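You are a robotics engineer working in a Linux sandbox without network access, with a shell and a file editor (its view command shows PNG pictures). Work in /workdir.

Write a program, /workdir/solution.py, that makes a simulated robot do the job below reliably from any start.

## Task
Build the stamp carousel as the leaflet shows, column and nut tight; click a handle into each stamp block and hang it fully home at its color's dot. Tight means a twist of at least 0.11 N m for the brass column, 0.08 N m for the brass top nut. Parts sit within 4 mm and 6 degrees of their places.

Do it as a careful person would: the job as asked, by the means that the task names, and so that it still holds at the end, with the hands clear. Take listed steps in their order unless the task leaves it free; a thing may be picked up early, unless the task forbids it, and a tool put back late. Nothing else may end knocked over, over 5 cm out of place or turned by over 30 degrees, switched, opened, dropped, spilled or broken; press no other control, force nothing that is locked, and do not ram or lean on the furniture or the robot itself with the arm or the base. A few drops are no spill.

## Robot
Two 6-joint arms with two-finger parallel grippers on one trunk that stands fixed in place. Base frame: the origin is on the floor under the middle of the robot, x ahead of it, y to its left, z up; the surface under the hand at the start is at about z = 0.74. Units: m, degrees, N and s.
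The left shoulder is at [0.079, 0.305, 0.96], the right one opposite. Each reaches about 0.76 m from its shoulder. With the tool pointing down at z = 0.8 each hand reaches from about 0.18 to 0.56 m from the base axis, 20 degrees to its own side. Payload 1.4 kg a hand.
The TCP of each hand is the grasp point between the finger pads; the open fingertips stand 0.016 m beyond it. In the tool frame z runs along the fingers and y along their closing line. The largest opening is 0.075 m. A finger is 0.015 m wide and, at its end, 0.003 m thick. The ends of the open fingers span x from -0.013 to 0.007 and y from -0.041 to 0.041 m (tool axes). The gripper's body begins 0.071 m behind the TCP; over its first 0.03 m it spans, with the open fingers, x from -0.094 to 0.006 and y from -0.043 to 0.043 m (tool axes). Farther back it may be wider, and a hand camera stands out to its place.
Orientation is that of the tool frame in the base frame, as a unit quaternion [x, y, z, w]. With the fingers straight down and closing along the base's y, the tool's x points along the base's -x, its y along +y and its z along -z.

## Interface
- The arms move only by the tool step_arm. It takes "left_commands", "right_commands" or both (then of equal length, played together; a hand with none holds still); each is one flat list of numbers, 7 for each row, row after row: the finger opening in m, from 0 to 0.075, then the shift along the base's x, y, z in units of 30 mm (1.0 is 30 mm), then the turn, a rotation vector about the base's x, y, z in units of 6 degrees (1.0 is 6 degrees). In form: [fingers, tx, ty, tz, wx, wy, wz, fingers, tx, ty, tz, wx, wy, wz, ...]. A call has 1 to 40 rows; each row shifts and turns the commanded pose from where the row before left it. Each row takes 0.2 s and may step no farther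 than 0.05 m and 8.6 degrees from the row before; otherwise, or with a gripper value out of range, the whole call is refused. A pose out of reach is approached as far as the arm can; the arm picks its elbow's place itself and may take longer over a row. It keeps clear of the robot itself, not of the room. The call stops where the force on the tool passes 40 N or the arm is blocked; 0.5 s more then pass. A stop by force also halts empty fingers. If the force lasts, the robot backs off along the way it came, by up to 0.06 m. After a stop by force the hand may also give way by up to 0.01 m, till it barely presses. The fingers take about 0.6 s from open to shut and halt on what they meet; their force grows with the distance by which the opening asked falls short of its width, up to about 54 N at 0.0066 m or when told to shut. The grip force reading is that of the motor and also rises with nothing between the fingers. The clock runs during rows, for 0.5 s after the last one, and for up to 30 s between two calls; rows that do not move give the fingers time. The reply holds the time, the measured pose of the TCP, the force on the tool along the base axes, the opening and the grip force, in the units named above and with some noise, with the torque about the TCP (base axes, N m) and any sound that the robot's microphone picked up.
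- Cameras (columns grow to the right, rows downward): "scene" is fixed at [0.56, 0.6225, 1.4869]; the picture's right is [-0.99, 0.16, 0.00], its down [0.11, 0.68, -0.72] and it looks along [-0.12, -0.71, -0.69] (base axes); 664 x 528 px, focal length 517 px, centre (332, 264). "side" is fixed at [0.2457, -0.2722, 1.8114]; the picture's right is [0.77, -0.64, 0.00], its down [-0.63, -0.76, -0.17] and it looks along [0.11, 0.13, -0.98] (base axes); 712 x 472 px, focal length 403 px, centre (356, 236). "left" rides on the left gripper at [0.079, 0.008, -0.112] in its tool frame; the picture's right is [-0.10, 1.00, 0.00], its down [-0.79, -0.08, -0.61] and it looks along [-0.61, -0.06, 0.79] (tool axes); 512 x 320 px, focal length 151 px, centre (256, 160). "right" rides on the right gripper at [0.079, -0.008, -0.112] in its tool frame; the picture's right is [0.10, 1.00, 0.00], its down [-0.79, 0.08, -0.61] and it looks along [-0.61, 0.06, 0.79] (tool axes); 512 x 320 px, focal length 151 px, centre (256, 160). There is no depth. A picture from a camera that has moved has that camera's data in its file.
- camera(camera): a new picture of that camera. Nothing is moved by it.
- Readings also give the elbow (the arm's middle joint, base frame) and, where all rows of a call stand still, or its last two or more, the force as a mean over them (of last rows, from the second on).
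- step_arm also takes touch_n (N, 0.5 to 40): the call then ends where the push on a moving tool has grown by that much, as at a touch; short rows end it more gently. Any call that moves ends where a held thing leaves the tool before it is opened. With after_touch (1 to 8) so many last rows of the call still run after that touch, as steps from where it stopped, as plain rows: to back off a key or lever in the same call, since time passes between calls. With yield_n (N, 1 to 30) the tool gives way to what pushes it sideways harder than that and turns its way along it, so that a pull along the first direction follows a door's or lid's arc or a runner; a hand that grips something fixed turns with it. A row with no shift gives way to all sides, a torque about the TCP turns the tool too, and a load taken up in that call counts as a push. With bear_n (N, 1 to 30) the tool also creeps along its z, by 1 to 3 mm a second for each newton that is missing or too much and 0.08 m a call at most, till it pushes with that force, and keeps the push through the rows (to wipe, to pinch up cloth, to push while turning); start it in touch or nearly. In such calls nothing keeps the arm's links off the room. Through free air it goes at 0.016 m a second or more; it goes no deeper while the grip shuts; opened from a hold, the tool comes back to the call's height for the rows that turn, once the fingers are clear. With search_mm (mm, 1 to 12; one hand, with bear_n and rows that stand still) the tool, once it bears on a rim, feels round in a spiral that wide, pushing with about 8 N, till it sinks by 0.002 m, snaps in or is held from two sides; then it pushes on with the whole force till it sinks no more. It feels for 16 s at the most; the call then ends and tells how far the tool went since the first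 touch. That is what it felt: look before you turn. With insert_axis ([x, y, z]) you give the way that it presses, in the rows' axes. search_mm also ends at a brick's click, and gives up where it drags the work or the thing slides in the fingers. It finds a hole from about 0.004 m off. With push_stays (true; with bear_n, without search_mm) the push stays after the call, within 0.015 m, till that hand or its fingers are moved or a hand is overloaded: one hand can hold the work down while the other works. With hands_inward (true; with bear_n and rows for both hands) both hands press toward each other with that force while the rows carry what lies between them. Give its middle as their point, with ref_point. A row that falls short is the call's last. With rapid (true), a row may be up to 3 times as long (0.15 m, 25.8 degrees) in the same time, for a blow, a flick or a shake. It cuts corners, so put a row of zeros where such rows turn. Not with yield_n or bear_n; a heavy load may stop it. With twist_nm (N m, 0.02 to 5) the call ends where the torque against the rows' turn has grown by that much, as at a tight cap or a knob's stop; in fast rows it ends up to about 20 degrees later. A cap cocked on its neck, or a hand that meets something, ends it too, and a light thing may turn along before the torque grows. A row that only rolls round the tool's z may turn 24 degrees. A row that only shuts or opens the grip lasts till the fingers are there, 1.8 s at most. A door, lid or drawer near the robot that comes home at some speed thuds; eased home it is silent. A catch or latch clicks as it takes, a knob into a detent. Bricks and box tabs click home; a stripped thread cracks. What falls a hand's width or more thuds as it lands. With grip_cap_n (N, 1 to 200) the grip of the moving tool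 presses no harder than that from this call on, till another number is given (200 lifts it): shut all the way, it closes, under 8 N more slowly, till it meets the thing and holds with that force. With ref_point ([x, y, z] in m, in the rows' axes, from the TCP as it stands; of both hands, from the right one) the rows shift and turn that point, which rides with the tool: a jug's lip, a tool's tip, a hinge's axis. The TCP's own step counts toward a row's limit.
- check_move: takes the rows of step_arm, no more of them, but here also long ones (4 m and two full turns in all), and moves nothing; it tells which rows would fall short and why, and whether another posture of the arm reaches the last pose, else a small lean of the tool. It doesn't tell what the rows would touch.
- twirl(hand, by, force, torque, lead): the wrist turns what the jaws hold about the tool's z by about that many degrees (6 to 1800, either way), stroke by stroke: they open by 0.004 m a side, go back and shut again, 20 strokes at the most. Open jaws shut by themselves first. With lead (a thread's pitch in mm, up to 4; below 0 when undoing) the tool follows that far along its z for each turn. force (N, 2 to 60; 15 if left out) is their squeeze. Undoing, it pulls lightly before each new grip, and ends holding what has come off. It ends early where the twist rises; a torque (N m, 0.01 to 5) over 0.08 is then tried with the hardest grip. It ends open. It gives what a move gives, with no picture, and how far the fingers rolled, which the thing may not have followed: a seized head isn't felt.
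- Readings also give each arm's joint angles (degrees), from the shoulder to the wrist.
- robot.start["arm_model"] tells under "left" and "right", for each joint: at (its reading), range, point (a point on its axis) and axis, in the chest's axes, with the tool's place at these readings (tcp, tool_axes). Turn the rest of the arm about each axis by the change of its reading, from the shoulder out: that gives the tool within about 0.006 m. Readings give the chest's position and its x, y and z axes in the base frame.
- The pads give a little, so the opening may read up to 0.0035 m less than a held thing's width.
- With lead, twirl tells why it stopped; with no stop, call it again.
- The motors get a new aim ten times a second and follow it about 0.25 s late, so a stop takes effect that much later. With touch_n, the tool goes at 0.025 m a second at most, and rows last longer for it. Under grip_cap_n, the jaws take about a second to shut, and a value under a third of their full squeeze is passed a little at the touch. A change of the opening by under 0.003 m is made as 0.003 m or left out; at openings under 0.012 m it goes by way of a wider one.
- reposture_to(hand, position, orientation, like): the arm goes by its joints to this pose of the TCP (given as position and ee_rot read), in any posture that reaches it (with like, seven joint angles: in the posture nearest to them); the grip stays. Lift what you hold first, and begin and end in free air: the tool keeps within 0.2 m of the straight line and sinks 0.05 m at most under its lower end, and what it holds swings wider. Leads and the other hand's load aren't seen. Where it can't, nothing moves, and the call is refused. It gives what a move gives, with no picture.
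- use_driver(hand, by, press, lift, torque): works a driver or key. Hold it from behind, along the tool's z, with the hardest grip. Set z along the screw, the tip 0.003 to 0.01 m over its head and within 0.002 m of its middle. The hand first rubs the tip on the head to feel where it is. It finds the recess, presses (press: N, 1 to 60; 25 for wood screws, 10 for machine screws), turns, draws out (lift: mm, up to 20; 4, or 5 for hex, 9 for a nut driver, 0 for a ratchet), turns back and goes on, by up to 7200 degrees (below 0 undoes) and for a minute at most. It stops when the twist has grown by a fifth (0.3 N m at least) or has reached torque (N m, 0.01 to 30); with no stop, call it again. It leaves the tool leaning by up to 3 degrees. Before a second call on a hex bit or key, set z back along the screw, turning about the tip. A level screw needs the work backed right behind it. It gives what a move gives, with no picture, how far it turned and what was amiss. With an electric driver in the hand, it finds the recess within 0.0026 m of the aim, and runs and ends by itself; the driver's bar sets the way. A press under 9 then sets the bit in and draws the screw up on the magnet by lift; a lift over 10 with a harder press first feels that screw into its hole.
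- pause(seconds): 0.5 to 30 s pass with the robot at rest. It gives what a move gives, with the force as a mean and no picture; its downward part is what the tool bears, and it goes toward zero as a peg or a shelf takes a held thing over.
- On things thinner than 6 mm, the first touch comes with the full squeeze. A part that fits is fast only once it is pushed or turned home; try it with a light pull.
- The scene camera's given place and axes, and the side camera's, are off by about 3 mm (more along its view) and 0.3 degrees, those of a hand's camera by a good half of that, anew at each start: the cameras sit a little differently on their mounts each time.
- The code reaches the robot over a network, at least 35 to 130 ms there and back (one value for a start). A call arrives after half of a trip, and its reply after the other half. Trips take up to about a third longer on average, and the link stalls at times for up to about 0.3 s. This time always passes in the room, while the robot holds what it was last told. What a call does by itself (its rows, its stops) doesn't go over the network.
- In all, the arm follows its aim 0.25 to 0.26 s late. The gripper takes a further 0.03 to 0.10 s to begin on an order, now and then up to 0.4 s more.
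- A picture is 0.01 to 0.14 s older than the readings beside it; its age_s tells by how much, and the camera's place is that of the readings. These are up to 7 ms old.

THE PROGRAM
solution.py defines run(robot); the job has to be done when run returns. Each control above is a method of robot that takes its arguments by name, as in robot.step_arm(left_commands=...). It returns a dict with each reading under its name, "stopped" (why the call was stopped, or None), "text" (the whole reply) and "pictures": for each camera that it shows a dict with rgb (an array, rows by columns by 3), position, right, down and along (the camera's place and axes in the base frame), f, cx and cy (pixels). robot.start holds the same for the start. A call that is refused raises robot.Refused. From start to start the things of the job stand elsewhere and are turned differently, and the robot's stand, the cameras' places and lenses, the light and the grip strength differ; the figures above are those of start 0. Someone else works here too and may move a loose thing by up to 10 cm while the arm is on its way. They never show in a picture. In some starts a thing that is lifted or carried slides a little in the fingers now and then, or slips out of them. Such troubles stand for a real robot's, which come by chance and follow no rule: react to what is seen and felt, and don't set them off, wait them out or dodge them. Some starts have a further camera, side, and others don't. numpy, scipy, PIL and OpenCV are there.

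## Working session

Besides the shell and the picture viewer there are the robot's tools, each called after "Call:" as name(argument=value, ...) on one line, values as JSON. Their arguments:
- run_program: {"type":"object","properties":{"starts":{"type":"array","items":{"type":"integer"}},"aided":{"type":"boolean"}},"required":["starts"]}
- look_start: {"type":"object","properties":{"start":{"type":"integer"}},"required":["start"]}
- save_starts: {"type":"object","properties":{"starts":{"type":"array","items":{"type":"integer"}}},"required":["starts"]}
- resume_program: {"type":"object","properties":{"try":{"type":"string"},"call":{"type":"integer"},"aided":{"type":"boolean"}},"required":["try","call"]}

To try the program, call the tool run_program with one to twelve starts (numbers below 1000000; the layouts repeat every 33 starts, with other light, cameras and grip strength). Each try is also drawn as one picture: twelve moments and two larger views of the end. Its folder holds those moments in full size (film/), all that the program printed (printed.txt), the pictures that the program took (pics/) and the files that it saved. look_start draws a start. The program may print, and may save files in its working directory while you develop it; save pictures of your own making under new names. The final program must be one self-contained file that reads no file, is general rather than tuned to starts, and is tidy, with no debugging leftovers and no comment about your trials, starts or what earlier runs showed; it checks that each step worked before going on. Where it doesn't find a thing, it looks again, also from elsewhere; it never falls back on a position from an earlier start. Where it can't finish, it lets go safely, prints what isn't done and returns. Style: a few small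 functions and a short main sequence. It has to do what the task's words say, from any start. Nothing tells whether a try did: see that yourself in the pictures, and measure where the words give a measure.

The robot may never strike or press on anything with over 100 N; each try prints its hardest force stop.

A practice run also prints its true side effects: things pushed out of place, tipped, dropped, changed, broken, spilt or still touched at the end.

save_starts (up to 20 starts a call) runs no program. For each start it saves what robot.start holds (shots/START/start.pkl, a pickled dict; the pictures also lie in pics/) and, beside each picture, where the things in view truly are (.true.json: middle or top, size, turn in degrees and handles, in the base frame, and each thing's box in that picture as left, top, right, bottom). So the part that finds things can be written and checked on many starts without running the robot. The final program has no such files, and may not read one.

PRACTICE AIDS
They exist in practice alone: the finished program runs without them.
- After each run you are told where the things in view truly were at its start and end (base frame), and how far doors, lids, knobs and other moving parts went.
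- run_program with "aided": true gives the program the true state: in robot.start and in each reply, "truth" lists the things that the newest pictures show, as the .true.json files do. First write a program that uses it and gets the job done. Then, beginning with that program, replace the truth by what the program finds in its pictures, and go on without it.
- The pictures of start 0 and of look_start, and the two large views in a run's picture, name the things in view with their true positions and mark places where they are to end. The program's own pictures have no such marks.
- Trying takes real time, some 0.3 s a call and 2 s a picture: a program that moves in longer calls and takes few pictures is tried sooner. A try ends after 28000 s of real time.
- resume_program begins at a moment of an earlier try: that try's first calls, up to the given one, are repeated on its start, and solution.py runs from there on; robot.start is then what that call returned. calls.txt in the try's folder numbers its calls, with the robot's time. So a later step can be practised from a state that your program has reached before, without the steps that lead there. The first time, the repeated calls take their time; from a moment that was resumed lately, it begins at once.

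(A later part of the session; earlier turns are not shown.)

```bash
cd /workdir; cat src/30_shapes.py src/40_vision.py src/50_table.py
```

```text
# ---------------------------------------------------------------- shapes of the parts and the hands

class Shape:
    """A turned solid, in mm.  Its profile runs from the bottom's middle outward and up, as (height, radius);
    a word in it names the material from there on.  Its rests are the ways that it may lie about, as the
    height of its middle over the table and the tilt of its axis; dots are (material, middle, radius)."""

    def __init__(self, profile, middle, rests, dots=()):
        corners, self.materials = [], []
        for entry in profile:
            if isinstance(entry, str):
                material = entry
            else:
                corners.append(entry)
                self.materials.append(material)
        self.corners, self.middle, self.rests, self.dots = np.array(corners) / 1000, middle / 1000, rests, dots
        self.height, self.radius = self.corners.max(0)
        self.material = self.materials[np.searchsorted(self.corners[:, 0] >= self.middle, True) - 1]
        self.table = self.distances()
        self.surface = self.skin(min(0.008, self.radius / 3))[0]
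        self.probes = self.spread_probes()

    def distances(self):
        """Signed distance to the surface, on a grid of millimetres over height and radius."""
        s, r = np.meshgrid(np.arange(-0.04, self.height + 0.04, 0.001), np.arange(0, self.radius + 0.04, 0.001))
        grid, sides = np.dstack([s, r])[:, :, None] - self.corners[:-1], np.diff(self.corners, axis=0)
        share = np.clip((grid * sides).sum(-1) / (sides ** 2).sum(-1), 0, 1)
        distance = norm(grid - share[..., None] * sides).min(-1)
        outline = np.float32(self.corners * 1000)
        inside = [cv2.pointPolygonTest(outline, (a * 1000, b * 1000 + 0.01), False) > 0 for a, b in zip(s.flat, r.flat)]
        return np.where(np.reshape(inside, s.shape), -distance, distance).astype(np.float32)

    def gap(self, local):
        """Distance from points in the shape's own axes to its surface, up to 4 cm."""
        cells = np.stack([local[..., 2] + 0.04, norm(local[..., :2])], -1) * 1000
        return lookup(self.table, cells, 0.04)

    def skin(self, spacing):
        """Points on the surface with their normals and materials."""
        points, normals, materials = [], [], []
        for a, b, material in zip(self.corners, self.corners[1:], self.materials):
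            count = int(norm(b - a) / spacing) + 1
            for s, r in a + np.outer((np.arange(count) + 0.5) / count, b - a):
                around = circle(int(2 * np.pi * r / spacing) + 3)
                points.append(around * r + UP * s)
                normals.append(unit(around * (b - a)[0] - UP * (b - a)[1]))
                materials += [material] * len(around)
        return np.vstack(points), np.vstack(normals), np.array(materials)

    def spread_probes(self):
        """Points just under the surface by material, and points just off it with their normals."""
        points, normals, materials = self.skin(0.003)
        pick = RANDOM.permutation(np.flatnonzero(materials == self.material))[:70]
        inside = [(self.material, points[pick] - 0.002 * normals[pick], 1.0)]
        inside += [(material, middle + circle(3) * radius / 3, 0.25) for material, middle, radius in self.dots]
        pick = RANDOM.permutation(np.flatnonzero(self.gap(points + 0.006 * normals) > 0.005))[:140]
        halo, normals = points[pick] + 0.006 * normals[pick], normals[pick]
        if self.radius > 0.05:
            halo, normals = circle(30) * (self.radius + 0.012), np.zeros((30, 3))
        return inside, halo, normals

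    def edges(self, eye):
        """Points of the outline as seen from an eye in the shape's own axes: place, tangent, outward, material."""
        found, sides = [], unit(np.diff(self.corners, axis=0))
        spacing = max(0.0015, self.radius / 12)
        for a, b, (ds, dr), material in zip(self.corners, self.corners[1:], sides, self.materials):
            count = int(norm(b - a) / spacing)
            for s, r in a + np.outer((np.arange(count) + 0.5) / max(count, 1), b - a):
                graze = (r * ds + dr * (eye[2] - s)) / (ds * norm(eye[:2]) + 1e-9)
                if abs(graze) < 1:
                    for out in level(bearing(eye) + np.degrees(np.arccos(graze)) * np.array([1, -1])):
                        found.append((out * r + UP * s, out * dr + UP * ds, out * ds - UP * dr, material))
        for i, (s, r) in enumerate(self.corners[1:-1]):
            for out in circle(int(2 * np.pi * r / spacing) + 1):
                point, normals = out * r + UP * s, [out * ds - UP * dr for ds, dr in sides[i:i + 2]]
                facing = [normal @ (eye - point) > 0 for normal in normals]
                if facing[0] != facing[1]:
                    found.append((point, np.cross(UP, out), sum(normals), self.materials[i + facing[1]]))
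                elif facing[0] and self.materials[i] != self.materials[i + 1]:
                    found.append((point, np.cross(UP, out), out * sides[i, 1] + UP * sides[i, 0], self.materials[i]))
        for material, middle, radius in self.dots:
            found += [(middle + out * radius, np.cross(UP, out), out, material) for out in circle(20)]
        points, tangents, outward, materials = map(np.array, zip(*found))
        rays = points[:, None] + unit(eye - points)[:, None] * np.geomspace(0.002, 0.13, 70)[:, None]
        seen = self.gap(rays).min(1) > -0.0005
        return points[seen], tangents[seen], outward[seen], materials[seen]

    def hulls(self):
        """Convex pieces that make up the solid."""
        rings = [circle(16) * r + UP * s for s, r in self.corners]
        return [np.vstack(pair) for pair in zip(rings, rings[1:])]


def block(colour):
    return ['dark', (0, 0), (0, 17), colour, (2.5, 17), (2.5, 19), (20, 19), (21, 18), 'dark']


def handle(tip):
    grip = [(13, 8), (16, 5), (37.5, 5), (38.5, 11.3), (45, 12.3), (52, 11.8), (57, 8.5), (59, 4), (59, 0)]
    return ['brass', (tip + 9, 8), 'walnut'] + [(tip + height, radius) for height, radius in grip]


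SLOT = {colour: -60 * i for i, colour in enumerate(COLOURS)}       # bearings on the wheel
SHAPES = {
    'foot': Shape(['dark', (0, 0), (0, 62), (5, 62), (7, 59), (18, 19), (20, 17), (20, 3.6), (30, 3.6), (30, 0)], 6, [(6, 0)]),
    'wheel': Shape(['dark', (0, 0), (0, 76), (4, 76), (4, 13), (22, 13), (22, 4.3), (12, 4.3), (12, 0)], 3, [(3, 0)],
                   [(colour, level(SLOT[colour]) * 0.0313 + UP * 0.0043, 0.0077) for colour in COLOURS]),
    **{f'{colour} stamp': Shape(block(colour) + handle(12), 11, [(11, 0), (17.5, 97)]) for colour in COLOURS},
    **{f'{colour} block': Shape(block(colour) + [(21, 4), (12, 4), (12, 0)], 11, [(11, 0), (19, 90)]) for colour in COLOURS},
    'column': Shape(['brass', (0, 0), (0, 15), (3, 15), (12, 9), (76, 8.5), (81, 12.5), (84, 12.5), (84, 4), (108, 4),
                     (108, 2.7), (117, 2.7), (117, 0)], 42, [(14, 91.5), (42, 0)]),
    'nut': Shape(['brass', (0, 0), (0, 9), (4, 9), (7, 13), (18, 13), (22, 7.5), (24, 0)], 12, [(12, 0), (13, 90)]),
    'handle': Shape(['walnut', (0, 0), (0, 3.6), 'brass', (8.5, 3.8)] + handle(0), 47,
                    [(12.3, 90), (36, 45), (52, 0), (12.3, 103), (27.3, 90), (12, 180)]),
    'knob': Shape(['walnut', (49.5, 0)] + handle(12)[-7:], 59, [])}


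class Part:
    """A part with its pose: on the table, in a hand, or built into the carousel."""

    def __init__(self, kind, pose):
        self.kind, self.shape, self.mount = kind, SHAPES[kind], pose
        self.holder, self.score, self.turned = None, 1.0, 0.0
        self.built = self.sure = False      # let go of in the carousel, and seen to be right there

    @property
    def pose(self):
        return self.holder.pose() @ self.mount if self.holder else self.mount

    @pose.setter
    def pose(self, pose):
        self.mount = inverse(self.holder.pose()) @ pose if self.holder else pose

    @property
    def middle(self):
        return spot(self.pose, self.shape.middle)

    @property
    def surface(self):
        return carry(self.pose, self.shape.surface)

    def pass_to(self, arm):
        """Notes that a hand, or none, holds the part from now on."""
        pose = self.pose
        if self.holder:
            self.holder.load = None
        if arm:
            arm.load = self
        self.holder = arm
        self.pose = pose


def slab(*levels):
    """Corners of a convex piece of the hand, from levels (z, least x, most x, least y, most y) in mm."""
    return np.array([[x, y, z] for z, *box in levels for x in box[:2] for y in box[2:]]) / 1000


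FINGER = [slab((17.5, -12, 4, 0, 3), (-2, -29, 5, 0, 9)),
          slab((-2, -29, 5, 0, 9), (-25, -55, 5, 0, 17), (-55, -85, 5, 0, 26), (-66, -85, 6, 0, 29))]
BODY = [slab((-61, -94, 6, -43, 43), (-85, -94, 6, -43, 43)),
        slab((-85, -75, -13, -31, 31), (-200, -75, -13, -31, 31))]
CAMERA_AND_WRIST = [slab((-106, 0, 99, -25, 25), (-135, 0, 99, -25, 25)),
                    slab((-130, -90, 0, -45, 45), (-275, -90, 0, -45, 45))]
PAD = np.array([-0.004, 0.0, 0.008])        # the middle of the finger pads


class Hand:
    """The solid of a hand in its tool axes."""

    def __init__(self, opening):
        self.pieces = [(piece + [0, opening / 2, 0]) * [1, side, 1] for piece in FINGER for side in (1, -1)] + BODY
        hulls = [ConvexHull(piece) for piece in self.pieces + CAMERA_AND_WRIST]
        self.planes = [np.unique(hull.equations.round(5), axis=0) for hull in hulls]
        edges = [pair for hull in hulls for pair in hull.points[hull.simplices[:, :2]]]
        self.corners = np.vstack([hull.points for hull in hulls])
        points = [np.linspace(a, b, int(norm(b - a) / 0.012) + 2) for a, b in edges] + [self.corners]
        self.surface = np.unique(np.vstack(points).round(4), axis=0)

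    def gap(self, local):
        """Roughly the distance from points to the hand, up to 4 cm."""
        gaps = np.full(local.shape[:-1], 0.04)
        near = (np.abs(local - [0, 0, -0.13]) < [0.14, 0.11, 0.19]).all(-1)
        gaps[near] = np.min([(planes[:, :3] @ local[near].T + planes[:, 3:]).max(0) for planes in self.planes], 0)
        return np.minimum(gaps, 0.04)


@lru_cache(maxsize=None)
def whole_millimetre_hand(millimetres):
    return Hand(millimetres / 1000)


def hand(opening):
    return whole_millimetre_hand(round(opening * 1000))


# ---------------------------------------------------------------- finding and measuring parts

GRID, CELL = Grain.grid([0.15, -0.9], [0.95, 0.8])[::2, ::2], 2 * Grain.CELL


def climb(score, size, rounds=5, count=250):
    """The x, in standard deviations of its prior, for which a log likelihood is highest."""
    mean, covariance = np.zeros(size), np.eye(size)
    for _ in range(rounds):
        x = mean + RANDOM.standard_normal((count, size)) @ np.linalg.cholesky(covariance).T * 1.3
        best = x[np.argsort(norm(x) ** 2 / 2 - score(x))[:count // 10]]
        mean, covariance = best.mean(0), np.cov(best.T) + 0.04 * covariance
    return mean


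def sights(views, points, others):
    """The best views of some points, each with a mask of what neither hands nor other parts hide, and a weight."""
    found, centre = [], points.mean(0)
    for view in views:
        depth = (centre - view.eye) @ view.axes[:, 2]
        clear = lookup(view.clear, view.project(points)).mean()
        if depth > 0.03 and clear > 0.02:
            found.append((view, min(view.f / depth / 800, 1.0), clear))
    masked = []
    for view, weight, _ in sorted(found, key=lambda entry: -entry[1] * entry[2])[:4]:
        mask = view.clear.copy()
        rays = points[:, None] + unit(view.eye - points)[:, None] * np.arange(0.006, 0.2, 0.003)[:, None]
        for other in others:
            if norm(other.middle - centre) < 0.3 and other.shape.gap(carry(inverse(other.pose), rays)).min() < 0:
                for hull in other.shape.hulls():
                    view.cover(mask, carry(other.pose, hull))
        masked.append((view, mask, weight))
    return masked


def sample(part):
    """Some points of a part's surface, clear of its two ends."""
    points = part.shape.surface[np.abs(part.shape.surface[:, 2] / part.shape.height - 0.55) < 0.44]
    return carry(part.pose, points[::len(points) // 60 + 1])


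def agreement(shape, poses, masked):
    """How well the pictures' colours bear out these poses: near 1 for the true one."""
    inside, halo, normals = shape.probes
    total = np.zeros(len(poses))
    for material, points, importance in inside + [(shape.material, halo, -0.6)]:
        points, have, seen = carry(poses, points), 0.0, 0.02
        for view, mask, weight in masked:
            pixels = view.project(points)
            weights = weight * lookup(mask, pixels)
            if importance < 0:
                gaze = unit(spot(poses[0]) - view.eye) @ poses[:, :3, :3]
                weights = weights * np.exp(-(gaze @ normals.T / 0.3) ** 2)
            have, seen = have + (weights * view.share(material, pixels)).mean(1), seen + weights.mean(1)
        total = total + importance * have / seen
    return total / sum(importance for _, _, importance in inside)


def edge_strengths(shape, pose, view, mask):
    """For each point of the outline: how edge-like the picture is across it, and how a change of pose moves it."""
    points, tangents, outward, materials = shape.edges(carry(inverse(pose), view.eye[None])[0])
    points, R = carry(pose, points), pose[:3, :3]
    pixels = view.project(points)
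    slopes = (view.project(points[:, None] + 1e-4 * np.eye(3)) - pixels[:, None]) / 1e-4
    normals = unit(np.einsum('ni,nij->nj', tangents @ R.T, slopes))[:, ::-1] * [1, -1]
    pull = np.einsum('nij,nj->ni', slopes, normals)
    sign = np.sign((pull * (outward @ R.T)).sum(1))[:, None]
    lines = pixels[:, None] + (normals * sign)[:, None] * np.arange(-20, 21)[:, None] / 2
    tones = lookup(blur(view.tones, 0.6), lines) * [2.2, 2.0, 1.0]
    step = norm(tones[:, 5:-3] - tones[:, 3:-5])
    own = np.zeros(lines.shape[:2])
    for material in set(materials):
        own[materials == material] = view.share(material, lines[materials == material])
    own = (own[:, :-2] + own[:, 1:-1] + own[:, 2:]) / 3
    strength = step / (step + 0.2) * (0.25 + own[:, :-6] * (1 - own[:, 6:]))
    seen = lookup(mask, lines[:, 16:25]).min(1) > 0.5
    moves = np.c_[pull, np.cross(points - spot(pose, shape.middle), pull)] * sign
    return np.float32(strength[seen]), moves[seen]


def fit(shape, pose, masked, freedom):
    """Fits a pose to the pictures.  The rows of freedom are its likely shifts and turns about its middle."""
    moved = lambda x: nudged(pose, x @ freedom, shape.middle)
    x = climb(lambda x: 150 * agreement(shape, moved(x), masked), len(freedom), 3, 150)
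    for scale in (0.5, 0.25):
        found = [edge_strengths(shape, moved(x), view, mask) for view, mask, _ in masked]
        if sum(len(strength) for strength, _ in found) < 12:
            return pose, 0.0
        strength, moves = map(np.concatenate, zip(*found))
        likely = np.log(0.06 + strength)

        def score(step):
            across = np.clip(16 + 2 * step * scale @ freedom @ moves.T, 0, 32)
            cells = np.dstack([across, np.broadcast_to(np.arange(len(moves)), across.shape)])
            return 0.5 * lookup(likely, cells).sum(1) + (norm(step) ** 2 - norm(x + step * scale) ** 2) / 2
        x = x + scale * climb(score, len(freedom), 6)
    return moved(x), agreement(shape, moved(x)[None], masked)[0]


def resting(shape, shift=0.003):
    """The freedom of a part that lies or stands on something."""
    tilt = 0.07 if shape is SHAPES['handle'] else 0.005
    return np.diag([shift, shift, 0.0005, tilt, tilt, 0.08])


def material_map(views, grid, material):
    """The share of a material at points, over the views that show them."""
    have, seen = 0.0, 0.1
    for view in views:
        pixels = view.project(grid)
        weights = lookup(view.clear, pixels) * np.clip(view.f / norm(grid - view.eye) / 800, 0, 1)
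        have, seen = have + weights * view.share(material, pixels), seen + weights
    return np.float32(have / seen)


def peaks(shape, views, allowed, height, count):
    """Places where the middle of such a shape may be."""
    grid = GRID + UP * height / 1000
    share, sigma = material_map(views, grid, shape.material), 0.45 * shape.radius / CELL
    blob = (blur(share, sigma) - 0.7 * blur(share, 2.5 * sigma)) * allowed
    tops = (blob == cv2.dilate(blob, np.ones((7, 7)))) & (blob > 0.08)
    return grid[tops][np.argsort(-blob[tops])[:count]]


def guess(shape, masked, place, rest):
    """The best pose of a shape that rests in a given way near a place, and its agreement."""
    long = shape.height > 0.1
    count = 500 if shape.dots or long else 150 if rest[1] % 180 else 40
    spread, best = 0.02 if long else 0.003 + shape.radius / 15, (-1.0, None)
    for scale in (1.0, 0.5, 1.0, 1.0) if long else (1.0, 0.5):
        middles = place + RANDOM.normal(0, spread * scale, (count, 3)) * [1, 1, 0]
        poses = frame(middles) @ spin(RANDOM.uniform(0, 360, count)) @ pitch(rest[1]) @ frame(-UP * shape.middle)
        start = poses[agreement(shape, poses, masked).argmax()]
        moved = lambda x: nudged(start, x @ np.diag([spread / 2, spread / 2, 0, 0, 0, 0.15])[[0, 1, 5]], shape.middle)
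        pose = moved(climb(lambda x: 150 * agreement(shape, moved(x), masked), 3, 3, 50))
        best = max(best, (agreement(shape, pose[None], masked)[0], pose), key=lambda entry: entry[0])
        place = spot(best[1], shape.middle)
        if best[0] < 0.12:
            break
    return best


def search(kind, count, views, allowed, known):
    """Finds up to so many parts of a kind, clear of those that are known."""
    shape, likely, found = SHAPES[kind], [], []
    for rank, rest in enumerate(shape.rests):
        for place in peaks(shape, views, allowed, rest[0], count + 3):
            score, pose = guess(shape, sights(views, place + circle(8) * shape.radius, known), place, rest)
            likely.append((score - rank * (0.015 if kind == 'handle' else 0.2), pose))
    for score, pose in sorted(likely, key=lambda entry: -entry[0]):
        part = Part(kind, pose)
        core = carry(pose, UP * np.linspace(0.2, 0.9, 6)[:, None] * shape.height)
        apart = all(other.shape.gap(carry(inverse(other.pose), core)).min() > 0.003 for other in known + found)
        if score > 0.1 and apart and len(found) < count:
            part.pose, part.score = fit(shape, pose, sights(views, sample(part), known + found), resting(shape))
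            if part.score > 0.35:
                found.append(part)
    return found


# ---------------------------------------------------------------- the table, and keeping clear of what is on it

def patches(mask, size):
    """The convex hulls of a mask's large patches that are so many cells wide, the largest first."""
    wide = cv2.morphologyEx(np.uint8(mask), cv2.MORPH_OPEN, np.ones((size, size)))
    outlines = cv2.findContours(wide, cv2.RETR_EXTERNAL, cv2.CHAIN_APPROX_SIMPLE)[0]
    return [cv2.fillConvexPoly(np.zeros_like(wide), cv2.convexHull(outline), 1)
            for outline in sorted(outlines, key=cv2.contourArea, reverse=True) if cv2.contourArea(outline) > 400]


def distance_map(mask):
    return (cv2.distanceTransform(np.uint8(mask == 0), cv2.DIST_L2, 5) - 0.5) * CELL


def on_map(image, points, outside):
    return lookup(image, ((points[..., :2] - GRID[0, 0, :2]) / CELL)[..., ::-1], outside)


class Table:
    """The table's top, the cork rack on it, and large things that are no parts."""
    RACK = np.array([0.05, 0.0825, 0.015])      # its corner from the middle of its underside

    def __init__(self, views):
        self.bare = blur(material_map(views, GRID, 'wood') + material_map(views, GRID, 'cork'), 1) > 0.62
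        self.top = (patches(self.bare, 7) or [np.uint8(self.bare)])[0]
        self.edge, self.clutter = distance_map(1 - self.top), np.ones_like(self.top, np.float32)
        cork = material_map(views, GRID + UP * self.RACK, 'cork') * self.top
        place = GRID.reshape(-1, 3)[blur(cork, 9).argmax()]
        rim = np.array([[x, y, 0] for x, y in product(np.linspace(-1, 1, 15), repeat=2) if max(abs(x), abs(y)) == 1])
        inner, outer = [np.vstack([rim * (self.RACK + side * far) for far in (0.003, 0.008, 0.02)]) for side in (-1, 1)]
        placed = lambda x: nudged(frame(place), x @ np.diag([0.012, 0.02, 0, 0, 0, 0.5])[[0, 1, 5]])
        contrast = lambda poses: (on_map(cork, carry(poses, inner), 0.0) - on_map(cork, carry(poses, outer), 0.0)).sum(1)
        self.rack = placed(climb(lambda x: 5 * contrast(placed(x)), 3, 8))

    def note_clutter(self, parts):
        covered = (self.top > self.bare) & (self.rack_gap(GRID) > 0.02)
        for part in parts:
            covered &= norm((GRID - part.middle)[..., :2]) > part.shape.radius + 0.025
        self.clutter = distance_map(sum(patches(covered, 13), 0 * self.top))

    def rack_gap(self, points):
        return (np.abs(carry(inverse(self.rack), points)) - self.RACK).max(-1)

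    def gap(self, points):
        """How far points stay from the rack and the clutter."""
        return np.minimum(self.rack_gap(points), np.maximum(on_map(self.clutter, points, 1.0), points[..., 2] - TABLE - 0.3))


def others_than(rig, part):
    """Surface points of all parts but one."""
    return np.vstack([np.zeros((0, 3))] + [other.surface for other in rig.parts if other is not part])


def obstacles(arm):
    """Surface points of all that an arm must not touch on its way."""
    return np.vstack([others_than(arm.rig, arm.load), carry(arm.other.pose(), hand(arm.other.width).surface)])


def clearance(rig, solid, poses, cloud):
    """How far a solid stays from everything at each of these poses.  The flat table may be come nearer to."""
    surface = carry(poses, solid.surface)
    gaps = np.minimum(2.5 * (surface[..., 2] - TABLE), rig.table.gap(surface) if rig.table else 1.0)
    return np.minimum(gaps.min(-1), solid.gap(carry(inverse(poses), cloud)).min(-1, initial=1.0))


def free_room(rig, places, *without):
    """The radius of bare table round some places."""
    room = np.minimum(on_map(rig.table.edge, places, 0.0), rig.table.gap(places))
    for part in rig.parts:
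        if part not in without and not part.holder:
            room = np.minimum(room, cKDTree(part.surface[:, :2]).query(places[..., :2])[0])
    return room


def raised(arm, q, degrees):
    """Motor angles with the shoulder drawn back, which lifts the hand and, as far as can be, keeps its lean."""
    return np.clip(q + np.radians(degrees) * np.array([0, -1, 0, 1, 0, 0]), *(arm.chain.limits + [[0.04], [-0.04]]))


def through(corners):
    """Motor angles for rows that start and end gently and pass the given ones."""
    corners = np.array(corners)
    sizes = np.degrees(np.abs(np.diff(corners, axis=0))) / [4.5, 4.5, 5.5, 7, 7, 8]
    ends = np.r_[0, np.cumsum(sizes.max(1) + 1e-6)]
    along = ends[-1] * eased(int(0.9 * ends[-1]) + 4)
    return np.array([np.interp(along, ends, joint) for joint in corners.T]).T


def path_clearance(arm, path, cloud):
    tools = np.array([arm.pose(q) for q in path])
    gaps = np.minimum(clearance(arm.rig, hand(max(arm.opening, arm.width)), tools, cloud), body_gap(tools) + 0.025)
    if arm.load:
        gaps = np.minimum(gaps, clearance(arm.rig, arm.load.shape, tools @ arm.load.mount, cloud))
    return gaps


def travel(arm, goal):
    """Takes the hand to a pose, over whatever is in the way.  An idle other hand is parked first."""
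    if not arm.other.load and norm(spot(arm.other.pose()) - spot(arm.other.home)) > 0.03:
        swing_over(arm.other, arm.other.joints(arm.other.home))
    swing_over(arm, arm.joints(goal))


def swing_over(arm, goal):
    """Moves the motors to a goal along the first of ever wider ways that is free."""
    cloud, best = obstacles(arm), (-1.0, None)
    wanted = np.clip(0.8 * path_clearance(arm, [arm.q, goal], cloud).min(), 0.001, 0.025)
    backs = [arm.pose() @ frame(-UP * far) for far in (0.06, 0.12)]
    starts = [arm.q] + [arm.joints(back) for back in backs if arm.room(back) > 0]
    for start, (first, second) in product(starts, sorted(product((0, 6, 13, 22, 32), repeat=2), key=sum)):
        path = through([arm.q, start, raised(arm, start, first), raised(arm, goal, second), goal])
        gaps = path_clearance(arm, (path[1:] + path[:-1]) / 2, cloud)
        apart = np.minimum(np.abs(path - arm.q).max(1), np.abs(path - goal).max(1))[1:]
        spare = (gaps - np.interp(np.degrees(apart), [2, 9], [wanted, 0.028])).min()
        best = max(best, (spare, path), key=lambda entry: entry[0])
        if spare > 0:
            break
    if best[0] < -0.02:
        raise Trouble(f'the {arm.name} hand finds no free way')
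    arm.follow(best[1])
```

```bash
cd /workdir; cat src/60_plan.py; sed -n 1,150p src/70_skills.py
```

```text
# ---------------------------------------------------------------- choosing holds

ROLLS = spin(np.arange(0, 360, 15))
BACK = frame(-UP * 0.05)        # from where a hand closes in along its fingers
LIFT = UP * 0.04
FROM_ABOVE, ACROSS = (0, 10, 20, 30, 40, 47, 53, -15, -30), (90, 75, 60, 45, 40, 105, 120, -90, -75, -60, -105, -120, -135)

# Where parts are held, in mm: from and to which height, how wide they are there, and the tilts of the hand.
KNOB, NECK, FERRULE = (41, 53, 24.6, FROM_ABOVE + ACROSS), (17, 26, 10, ACROSS), (8.5, 13, 16, ACROSS)
STATIONS = {
    'foot': [(22, 30, 7.2, FROM_ABOVE)], 'wheel': [(8, 22, 26, FROM_ABOVE)], 'nut': [(7, 18, 26, FROM_ABOVE + ACROSS)],
    'block': [(6, 20, 38, FROM_ABOVE + ACROSS)], 'column': [(92, 106, 8, FROM_ABOVE), (30, 44, 17.6, ACROSS), (60, 74, 17.2, ACROSS)],
    'handle': [KNOB, NECK, FERRULE], 'stamp': [(53, 65, 24.6, FROM_ABOVE + ACROSS), (6, 20, 38, ACROSS)]}


class Hold:
    """A way to hold a part: its axis lies between the pads, tilted from the fingers' direction."""

    def __init__(self, station, tilt, place, margin):
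        low, high, self.width = np.array(station[:3]) / 1000
        self.tilt, self.height, self.opening = tilt, (low + high) / 2, min(self.width + 2 * margin, OPEN)
        self.force = 12 if high - low < 0.006 else 200      # a narrow rim topples under a hard squeeze
        self.mount = frame(place) @ pitch(180 + tilt) @ frame(-UP * self.height)
        x, _, z = carry(self.mount, UP * np.linspace(low, high, 9)[:, None]).T
        depth = np.min([0.0175 - z, 0.004 - x, 0.75 * (x + 0.012) + 0.66 * (0.0175 - z)], 0)
        self.cost = 6 * (1 - np.clip(depth / 0.006, 0, 1).mean()) + 40 * norm(place - PAD) + 0.008 / margin


@lru_cache(maxsize=None)
def holds(kind):
    """The holds in which the fingers meet nothing of the part but its station, the best first."""
    shape, found = SHAPES[kind], []
    for station in STATIONS[kind.split()[-1]]:
        margins = (0.008, 0.004) if kind == 'handle' else (0.01,)
        for tilt, x, z, margin in product(station[3], (-0.001, -0.004, -0.008), (0.005, 0.008, 0.011, 0.014), margins):
            hold = Hold(station, tilt, np.array([x, 0, z]), margin)
            hold.cost += 1000 * max(0.0035 - shape.gap(carry(inverse(hold.mount), hand(hold.opening).surface)).min(), 0)
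            if hold.cost < 6.2 and hand(hold.width + 0.002).gap(carry(hold.mount, shape.surface)).min() > 0:
                found.append(hold)
    return sorted(found, key=lambda hold: hold.cost)


class Goal:
    """Poses that a part may take, each at a cost; the way that it comes there from; who may bring it, how tilted."""

    def __init__(self, poses, way=LIFT, costs=0.0, arms=None, tilt=180):
        self.poses, self.way, self.costs, self.arms, self.tilt = poses, way, costs, arms, tilt


def where(part):
    """The goal of taking a part up from where it is."""
    return Goal(part.pose @ spin(bearing(part.pose[2, :3])) @ ROLLS)


def strain(arm, tools, way):
    """The cost of working at these poses: leaning, near the end of a joint's range, or just as it went wrong before."""
    room = np.min([arm.room(poses) for poses in (tools, tools @ BACK, frame(way) @ tools)], 0)
    lean = angle(axis(tools), -UP)
    askew = angle(-tools[..., :3, 0] * [1, 1, 0], (spot(tools) - arm.chain.root) * [1, 1, 0])
    cramped = (np.maximum(15 - room, 0) / 8) ** 2 + 2.5 * np.maximum(4 - room, 0)
    again = sum((norm(spot(tools) - spot(pose)) < 0.07) & (norm(tools[..., :3, :3] - pose[:3, :3]).max(-1) < 0.5) for pose in arm.mishaps)
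    return np.where(room > 0.5, cramped + (lean / 35) ** 2 + (askew / 120) ** 2 + 1.5 * again, np.inf)


def crowding(gap):
    return np.inf if gap < -0.001 else (max(0.009 - gap, 0) / 0.004) ** 2 + 4000 * max(0.0015 - gap, 0)


def cheapest(bounds, extra, limit=np.inf):
    """The least of bounds[i] + extra(i, how much it may be) under a limit, and its i."""
    best = limit, None
    for i in np.argsort(bounds):
        if bounds[i] >= best[0] - 0.2:
            break
        cost = bounds[i] + extra(i, best[0] - bounds[i])
        if cost < best[0]:
            best = cost, i
    return best if best[1] is not None else (np.inf, None)


def work_clearance(arm, opening, tool, way, cloud):
    poses = np.array([tool, tool @ frame(spot(BACK) / 2), tool @ BACK, frame(way / 2) @ tool, frame(way) @ tool])
    return clearance(arm.rig, hand(opening), poses, cloud[norm(cloud - spot(tool, -0.1)) < 0.27]).min()


def best_tool(arm, mount, opening, goal, cloud, limit=np.inf):
    """The cost and pose of the hand that has a part at its goal in the easiest way."""
    tools = goal.poses @ inverse(mount)
    above = carry(tools, hand(opening).corners)[..., 2].min(-1) > TABLE
    bounds = np.full(len(tools), np.inf)
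    if above.any():
        bounds[above] = strain(arm, tools[above], goal.way)
    cost, i = cheapest(bounds + goal.costs, lambda i, _: crowding(work_clearance(arm, opening, tools[i], goal.way, cloud)), limit)
    return cost, None if i is None else tools[i]


def tool_for(arm, part, mount, opening, goal):
    tool = best_tool(arm, mount, opening, goal, others_than(arm.rig, part))[1]
    if tool is None:
        raise Trouble(f'the {arm.name} hand has no room to work with the {part.kind}')
    return tool


def best_hold(arm, part, goals, choice, limit):
    """The cost and hold with which an arm best has a part at all these goals."""
    choice = [hold for hold in choice if all(abs(hold.tilt) <= goal.tilt for goal in goals)]
    if not choice or any(arm not in (goal.arms or arm.rig.arms) for goal in goals):
        return np.inf, None
    cloud = others_than(arm.rig, part)
    tools = goals[0].poses @ inverse(np.array([hold.mount for hold in choice]))[:, None]
    least = strain(arm, tools, goals[0].way).min(1) + sum(np.min(goal.costs) for goal in goals)

    def extra(i, spare):
        total = -least[i]
        for goal in goals:
            if total < spare:
                total += best_tool(arm, choice[i].mount, choice[i].opening, goal, cloud, spare - total)[0]
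        return total
    cost, i = cheapest([hold.cost for hold in choice] + least, extra, limit)
    return cost, None if i is None else choice[i]


def route(rig, part, goal):
    """The cheapest way for a part to its goal: its cost, and the arms with their holds in turn."""
    choice, best = holds(part.kind), (30.0, [])
    for arm in sorted(rig.arms, key=lambda arm: norm(part.middle - arm.chain.root)):
        cost, hold = best_hold(arm, part, [where(part), goal], choice, best[0])
        if hold:
            best = cost, [(arm, hold)]
    low = [hold for hold in choice if hold.height < 0.4 * part.shape.height and abs(hold.tilt) > 55]
    high = [hold for hold in choice if hold.height > 0.75 * part.shape.height and abs(hold.tilt) < 25]
    for arm in rig.arms if low and high else ():
        first, giving = best_hold(arm, part, [where(part)], low, best[0])
        second, taking = best_hold(arm.other, part, [goal], high, best[0] - first)
        if taking and giving:
            best = first + second, [(arm, giving), (arm.other, taking)]
    return best


def meeting(part, hold):
    """Poses for the hand that holds a part and for the other one to take it over, low above the table."""
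    giver, taker, count = part.holder, part.holder.other, 20000
    places = RANDOM.uniform([0.25, -0.3, TABLE + 0.04], [0.6, 0.3, TABLE + 0.22], (count, 3))
    poses = frame(places, Rotation.random(count, random_state=RANDOM).as_matrix()) @ frame(-UP * part.shape.middle)
    gives = poses @ inverse(part.mount)
    takes = poses @ spin(RANDOM.uniform(0, 360, count)) @ inverse(hold.mount)
    risk = 15 * (places[:, 2] - TABLE) + 30 * np.maximum(0.12 - on_map(giver.rig.table.edge, places, 0.0), 0)
    cloud = others_than(giver.rig, part)
    giving = hand(giver.width + 0.02)

    def extra(i, _):
        room = min(work_clearance(giver, giver.width + 0.02, gives[i], 0 * UP, cloud),
                   work_clearance(taker, hold.opening, takes[i], 0 * UP, cloud),
                   clearance(giver.rig, part.shape, poses[i], cloud))
        between = work_clearance(taker, hold.opening, takes[i], 0 * UP, carry(gives[i], giving.surface))
        return crowding(room / 3) + crowding(between / 1.5)
    i = cheapest(strain(giver, gives, 0 * UP) + strain(taker, takes, 0 * UP) + risk, extra)[1]
    if i is None:
        raise Trouble('the hands find no place to meet')
    return gives[i], takes[i]


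def free_places(rig, part, dislike):
    """The goal of resting a part on bare table, at places that are disliked the least."""
    places = GRID[::2, ::2].reshape(-1, 3)
    size = max(part.shape.radius, part.shape.height * 0.7 * (part.shape.rests[0][1] > 0))
    spare = free_room(rig, places, part) - size
    if rig.site is not None and part.kind != 'foot':
        spare = np.minimum(spare, norm(places - rig.site) - SITE_ROOM - 0.01)
    costs = np.where(spare > 0.008, dislike(places) + 40 * np.maximum(0.04 - spare, 0), np.inf)
    best = np.argsort(costs)[RANDOM.integers(0, 1 + RANDOM.integers(0, 250, 240))]
    makeshift = (np.arange(240) % 4 == 0) * (len(part.shape.rests) > 1)
    height, tilt = np.array(part.shape.rests)[makeshift * 1].T
    poses = frame(places[best] + np.outer(height / 1000, UP)) @ spin(RANDOM.uniform(0, 360, 240)) @ pitch(tilt)
    poses = poses @ ROLLS[RANDOM.integers(0, 24, 240)] @ frame(-UP * part.shape.middle)
    return Goal(poses, costs=costs[best] - min(costs.min(), 99) + 12 * makeshift)


def remoteness(arms, places):
    """How awkward places are for these arms."""
    spans = np.array([norm((places - arm.chain.root)[..., :2]) for arm in arms])
    return (np.maximum(spans - 0.43, 0) ** 2 + np.maximum(0.3 - spans, 0) ** 2).sum(0) / 0.06 ** 2


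def detour(rig, part, goal, arms):
    """The cost of getting a part to its goal by way of a place handy for these arms, the route there, and that place."""
    nearer = free_places(rig, part, partial(remoteness, arms))
    (cost, steps), before = route(rig, part, nearer), part.pose
    if not steps:
        return np.inf, [], None
    arm, hold = steps[-1]
    part.pose = tool_for(arm, part, hold.mount, hold.opening, nearer) @ hold.mount
    onward, nearer, part.pose = route(rig, part, goal)[0], where(part), before
    return cost + onward, steps, nearer


# ---------------------------------------------------------------- looking at parts

OUTLOOKS = [([0.31, 0.30, 0.91], (0, 15, 0)), ([0.50, 0.33, 0.90], (35, 22, 0)),
            ([0.50, 0.08, 0.90], (-15, 28, -25)), ([0.33, 0.05, 0.90], (-70, 10, -40))]       # for the left hand


def look_round(arm, stray):
    """Pictures of the table from several sides, each from up to so far off the usual place."""
    views = []
    for place, (yaw, lean, toward) in OUTLOOKS:
        tool = frame(np.multiply(place, [1, arm.sign, 1]), attitude(yaw * arm.sign, lean, toward * arm.sign))
        q = arm.joints(tool) + stray * RANDOM.uniform(-1, 1, 6) * [1, 0, 0, 0, 1, 3]
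        free = [q for q in [raised(arm, q, up) for up in (0, 5, 10, 20)] if path_clearance(arm, [q], obstacles(arm)) > 0.03]
        if free:
            travel(arm, arm.pose(free[0]))
            views.append(arm.look())
    swing_over(arm, arm.joints(arm.home))
    return views


def survey(rig):
    """Looks over the table with all cameras, and searches for the parts that are not where they were."""
    first = rig.table is None
    park(rig)
    if first:
        rig.scene()
    views = [view for arm in rig.arms for view in look_round(arm, 0.0 if first else 0.15)]
    if first:
        rig.calibration.freeze(views)
    views.append(rig.scene())
    rig.table = rig.table or Table(views)
    for part in [part for part in rig.parts if not part.built and not part.holder]:
        if not measured(rig, part, views, 0.55):
            rig.parts.remove(part)
    for kind in SHAPES:
        count = rig.stock.count(kind) - len(parts(rig, kind))
        rig.parts += search(kind, count, views, rig.table.top, rig.parts) if count else []
    if first:
        rig.table.note_clutter(rig.parts)
    return views


def parts(rig, kind):
    return [part for part in rig.parts if part.kind == kind]


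def the(rig, kind):
    if not parts(rig, kind):
        raise Trouble(f'the {kind} is not to be seen')
    return parts(rig, kind)[0]


def gripped(part):
    """The freedom of a part between the pads."""
    tool = part.holder.pose()
    shifts, turns = tool[:3, :3].T * [[0.002], [0.001], [0.0012]], tool[:3, :3].T * [[0.008], [0.035], [0.008]]
    return np.block([[shifts, 0 * shifts], [np.cross(turns, part.middle - carry(tool, PAD[None])), turns]])


def measured(rig, part, views, least=0.3):
    """Fits a part's pose to new pictures; tells whether they bear it out.  All that is built moves with what carries it."""
    before, others = part.pose, [other for other in rig.parts if other is not part]
    for view in views if part.holder and part.shape.material == 'brass' else []:
        view.shares['brass'] = cv2.add(view.shares['brass'], view.shares['walnut'])     # it mirrors the hand's shade
    freedom = gripped(part) if part.holder else np.diag([0.003, 0.003, 0.0002, 0, 0, 0.15]) if part.built else resting(part.shape)
    masked, turned = sights(views, sample(part), others), before @ ROLLS
    start = turned[agreement(part.shape, turned, masked).argmax()] if part.shape.dots and part.built else before
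    pose, part.score = fit(part.shape, start, masked, freedom)
    if norm(spot(pose) - spot(start)) > 0.002:
        pose, part.score = fit(part.shape, pose, masked, freedom)
    if part.score > least:
        part.pose = pose
        for other in others if part.sure else []:
            if other.built:
                other.pose = pose @ inverse(before) @ other.pose
    return part.score > least


def measure(rig, part, views):
    if not measured(rig, part, views, 0.15 if part.holder or part.built else 0.3):
        raise Trouble(f'the {part.kind} is not where it should be')


# ---------------------------------------------------------------- taking parts up and putting them down

WEIGHT = {'foot': 11.5, 'column': 2.1, 'wheel': 1.0, 'nut': 0.8}


def park(rig):
    for arm in sorted(rig.arms, key=lambda arm: bool(arm.load)):
        if norm(spot(arm.pose()) - spot(arm.home)) > 0.03:
            swing_over(arm, arm.joints(arm.home))


def reach(arm, tool, within=0.001, tip=PAD, step=0.01):
    """Moves straight to a pose and makes sure that the pads, or the tip of an upright load, are there."""
    arm.line(tool, step)
    if not arm.settle(tool, within, tip, axis(tool) if tip is PAD else UP):
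        raise Trouble(f'something is in the way of the {arm.name} hand')


def close(arm, width, force=200):
    arm.grip(0, force)
    if not -0.004 < arm.width - width < 0.002:
        raise Trouble(f'the {arm.name} hand missed its hold')


def grasp(arm, part, hold, tool, looks=True):
    """Closes the hand on a part, measuring it twice on the way."""
    mount, arm.hold, arm.opening = inverse(tool) @ part.pose, hold, hold.opening
    travel(arm, tool @ BACK)
    for share, within in ((0.5, 0.003), (0, 0.001)):
        if looks:
            measure(arm.rig, part, [eye.look() for eye in (arm, part.holder) if eye])
        reach(arm, part.pose @ inverse(mount) @ frame(spot(BACK) * share), within, step=0.007)
    close(arm, hold.width, hold.force)
    part.pass_to(arm)
    across, lengthwise = spot(part.mount, hold.height) * [0, 1, 0], axis(part.mount)
    part.mount = nudged(part.mount, np.r_[-across, rotvec(swing(lengthwise, lengthwise * [1, 0, 1]))], hold.height)


def back_off(arm, way):
    """Moves the hand along a way, as far as the arm allows."""
    poses = [frame(way * share) @ arm.pose() for share in (1, 0.7, 0.4)]
    for pose in [pose for pose in poses if arm.room(pose) > -3][:1]:
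        arm.line(pose, 0.01)


def withdraw(arm):
    """Opens the hand and draws it back along its fingers."""
    arm.press(0 * UP)
    if arm.load:
        arm.load.pass_to(None)
    arm.grip(max(arm.hold.opening, arm.opening))
    back_off(arm, -0.05 * axis(arm.pose()))


def lift(arm):
    lifted = frame(LIFT) @ arm.pose()
    arm.press(UP * WEIGHT.get(arm.load.kind, 0.0))
    arm.line(lifted, 0.008)
    measured(arm.rig, arm.load, [arm.look()])


def pick(arm, part, hold):
    grasp(arm, part, hold, tool_for(arm, part, hold.mount, hold.opening, where(part)))
    lift(arm)
```

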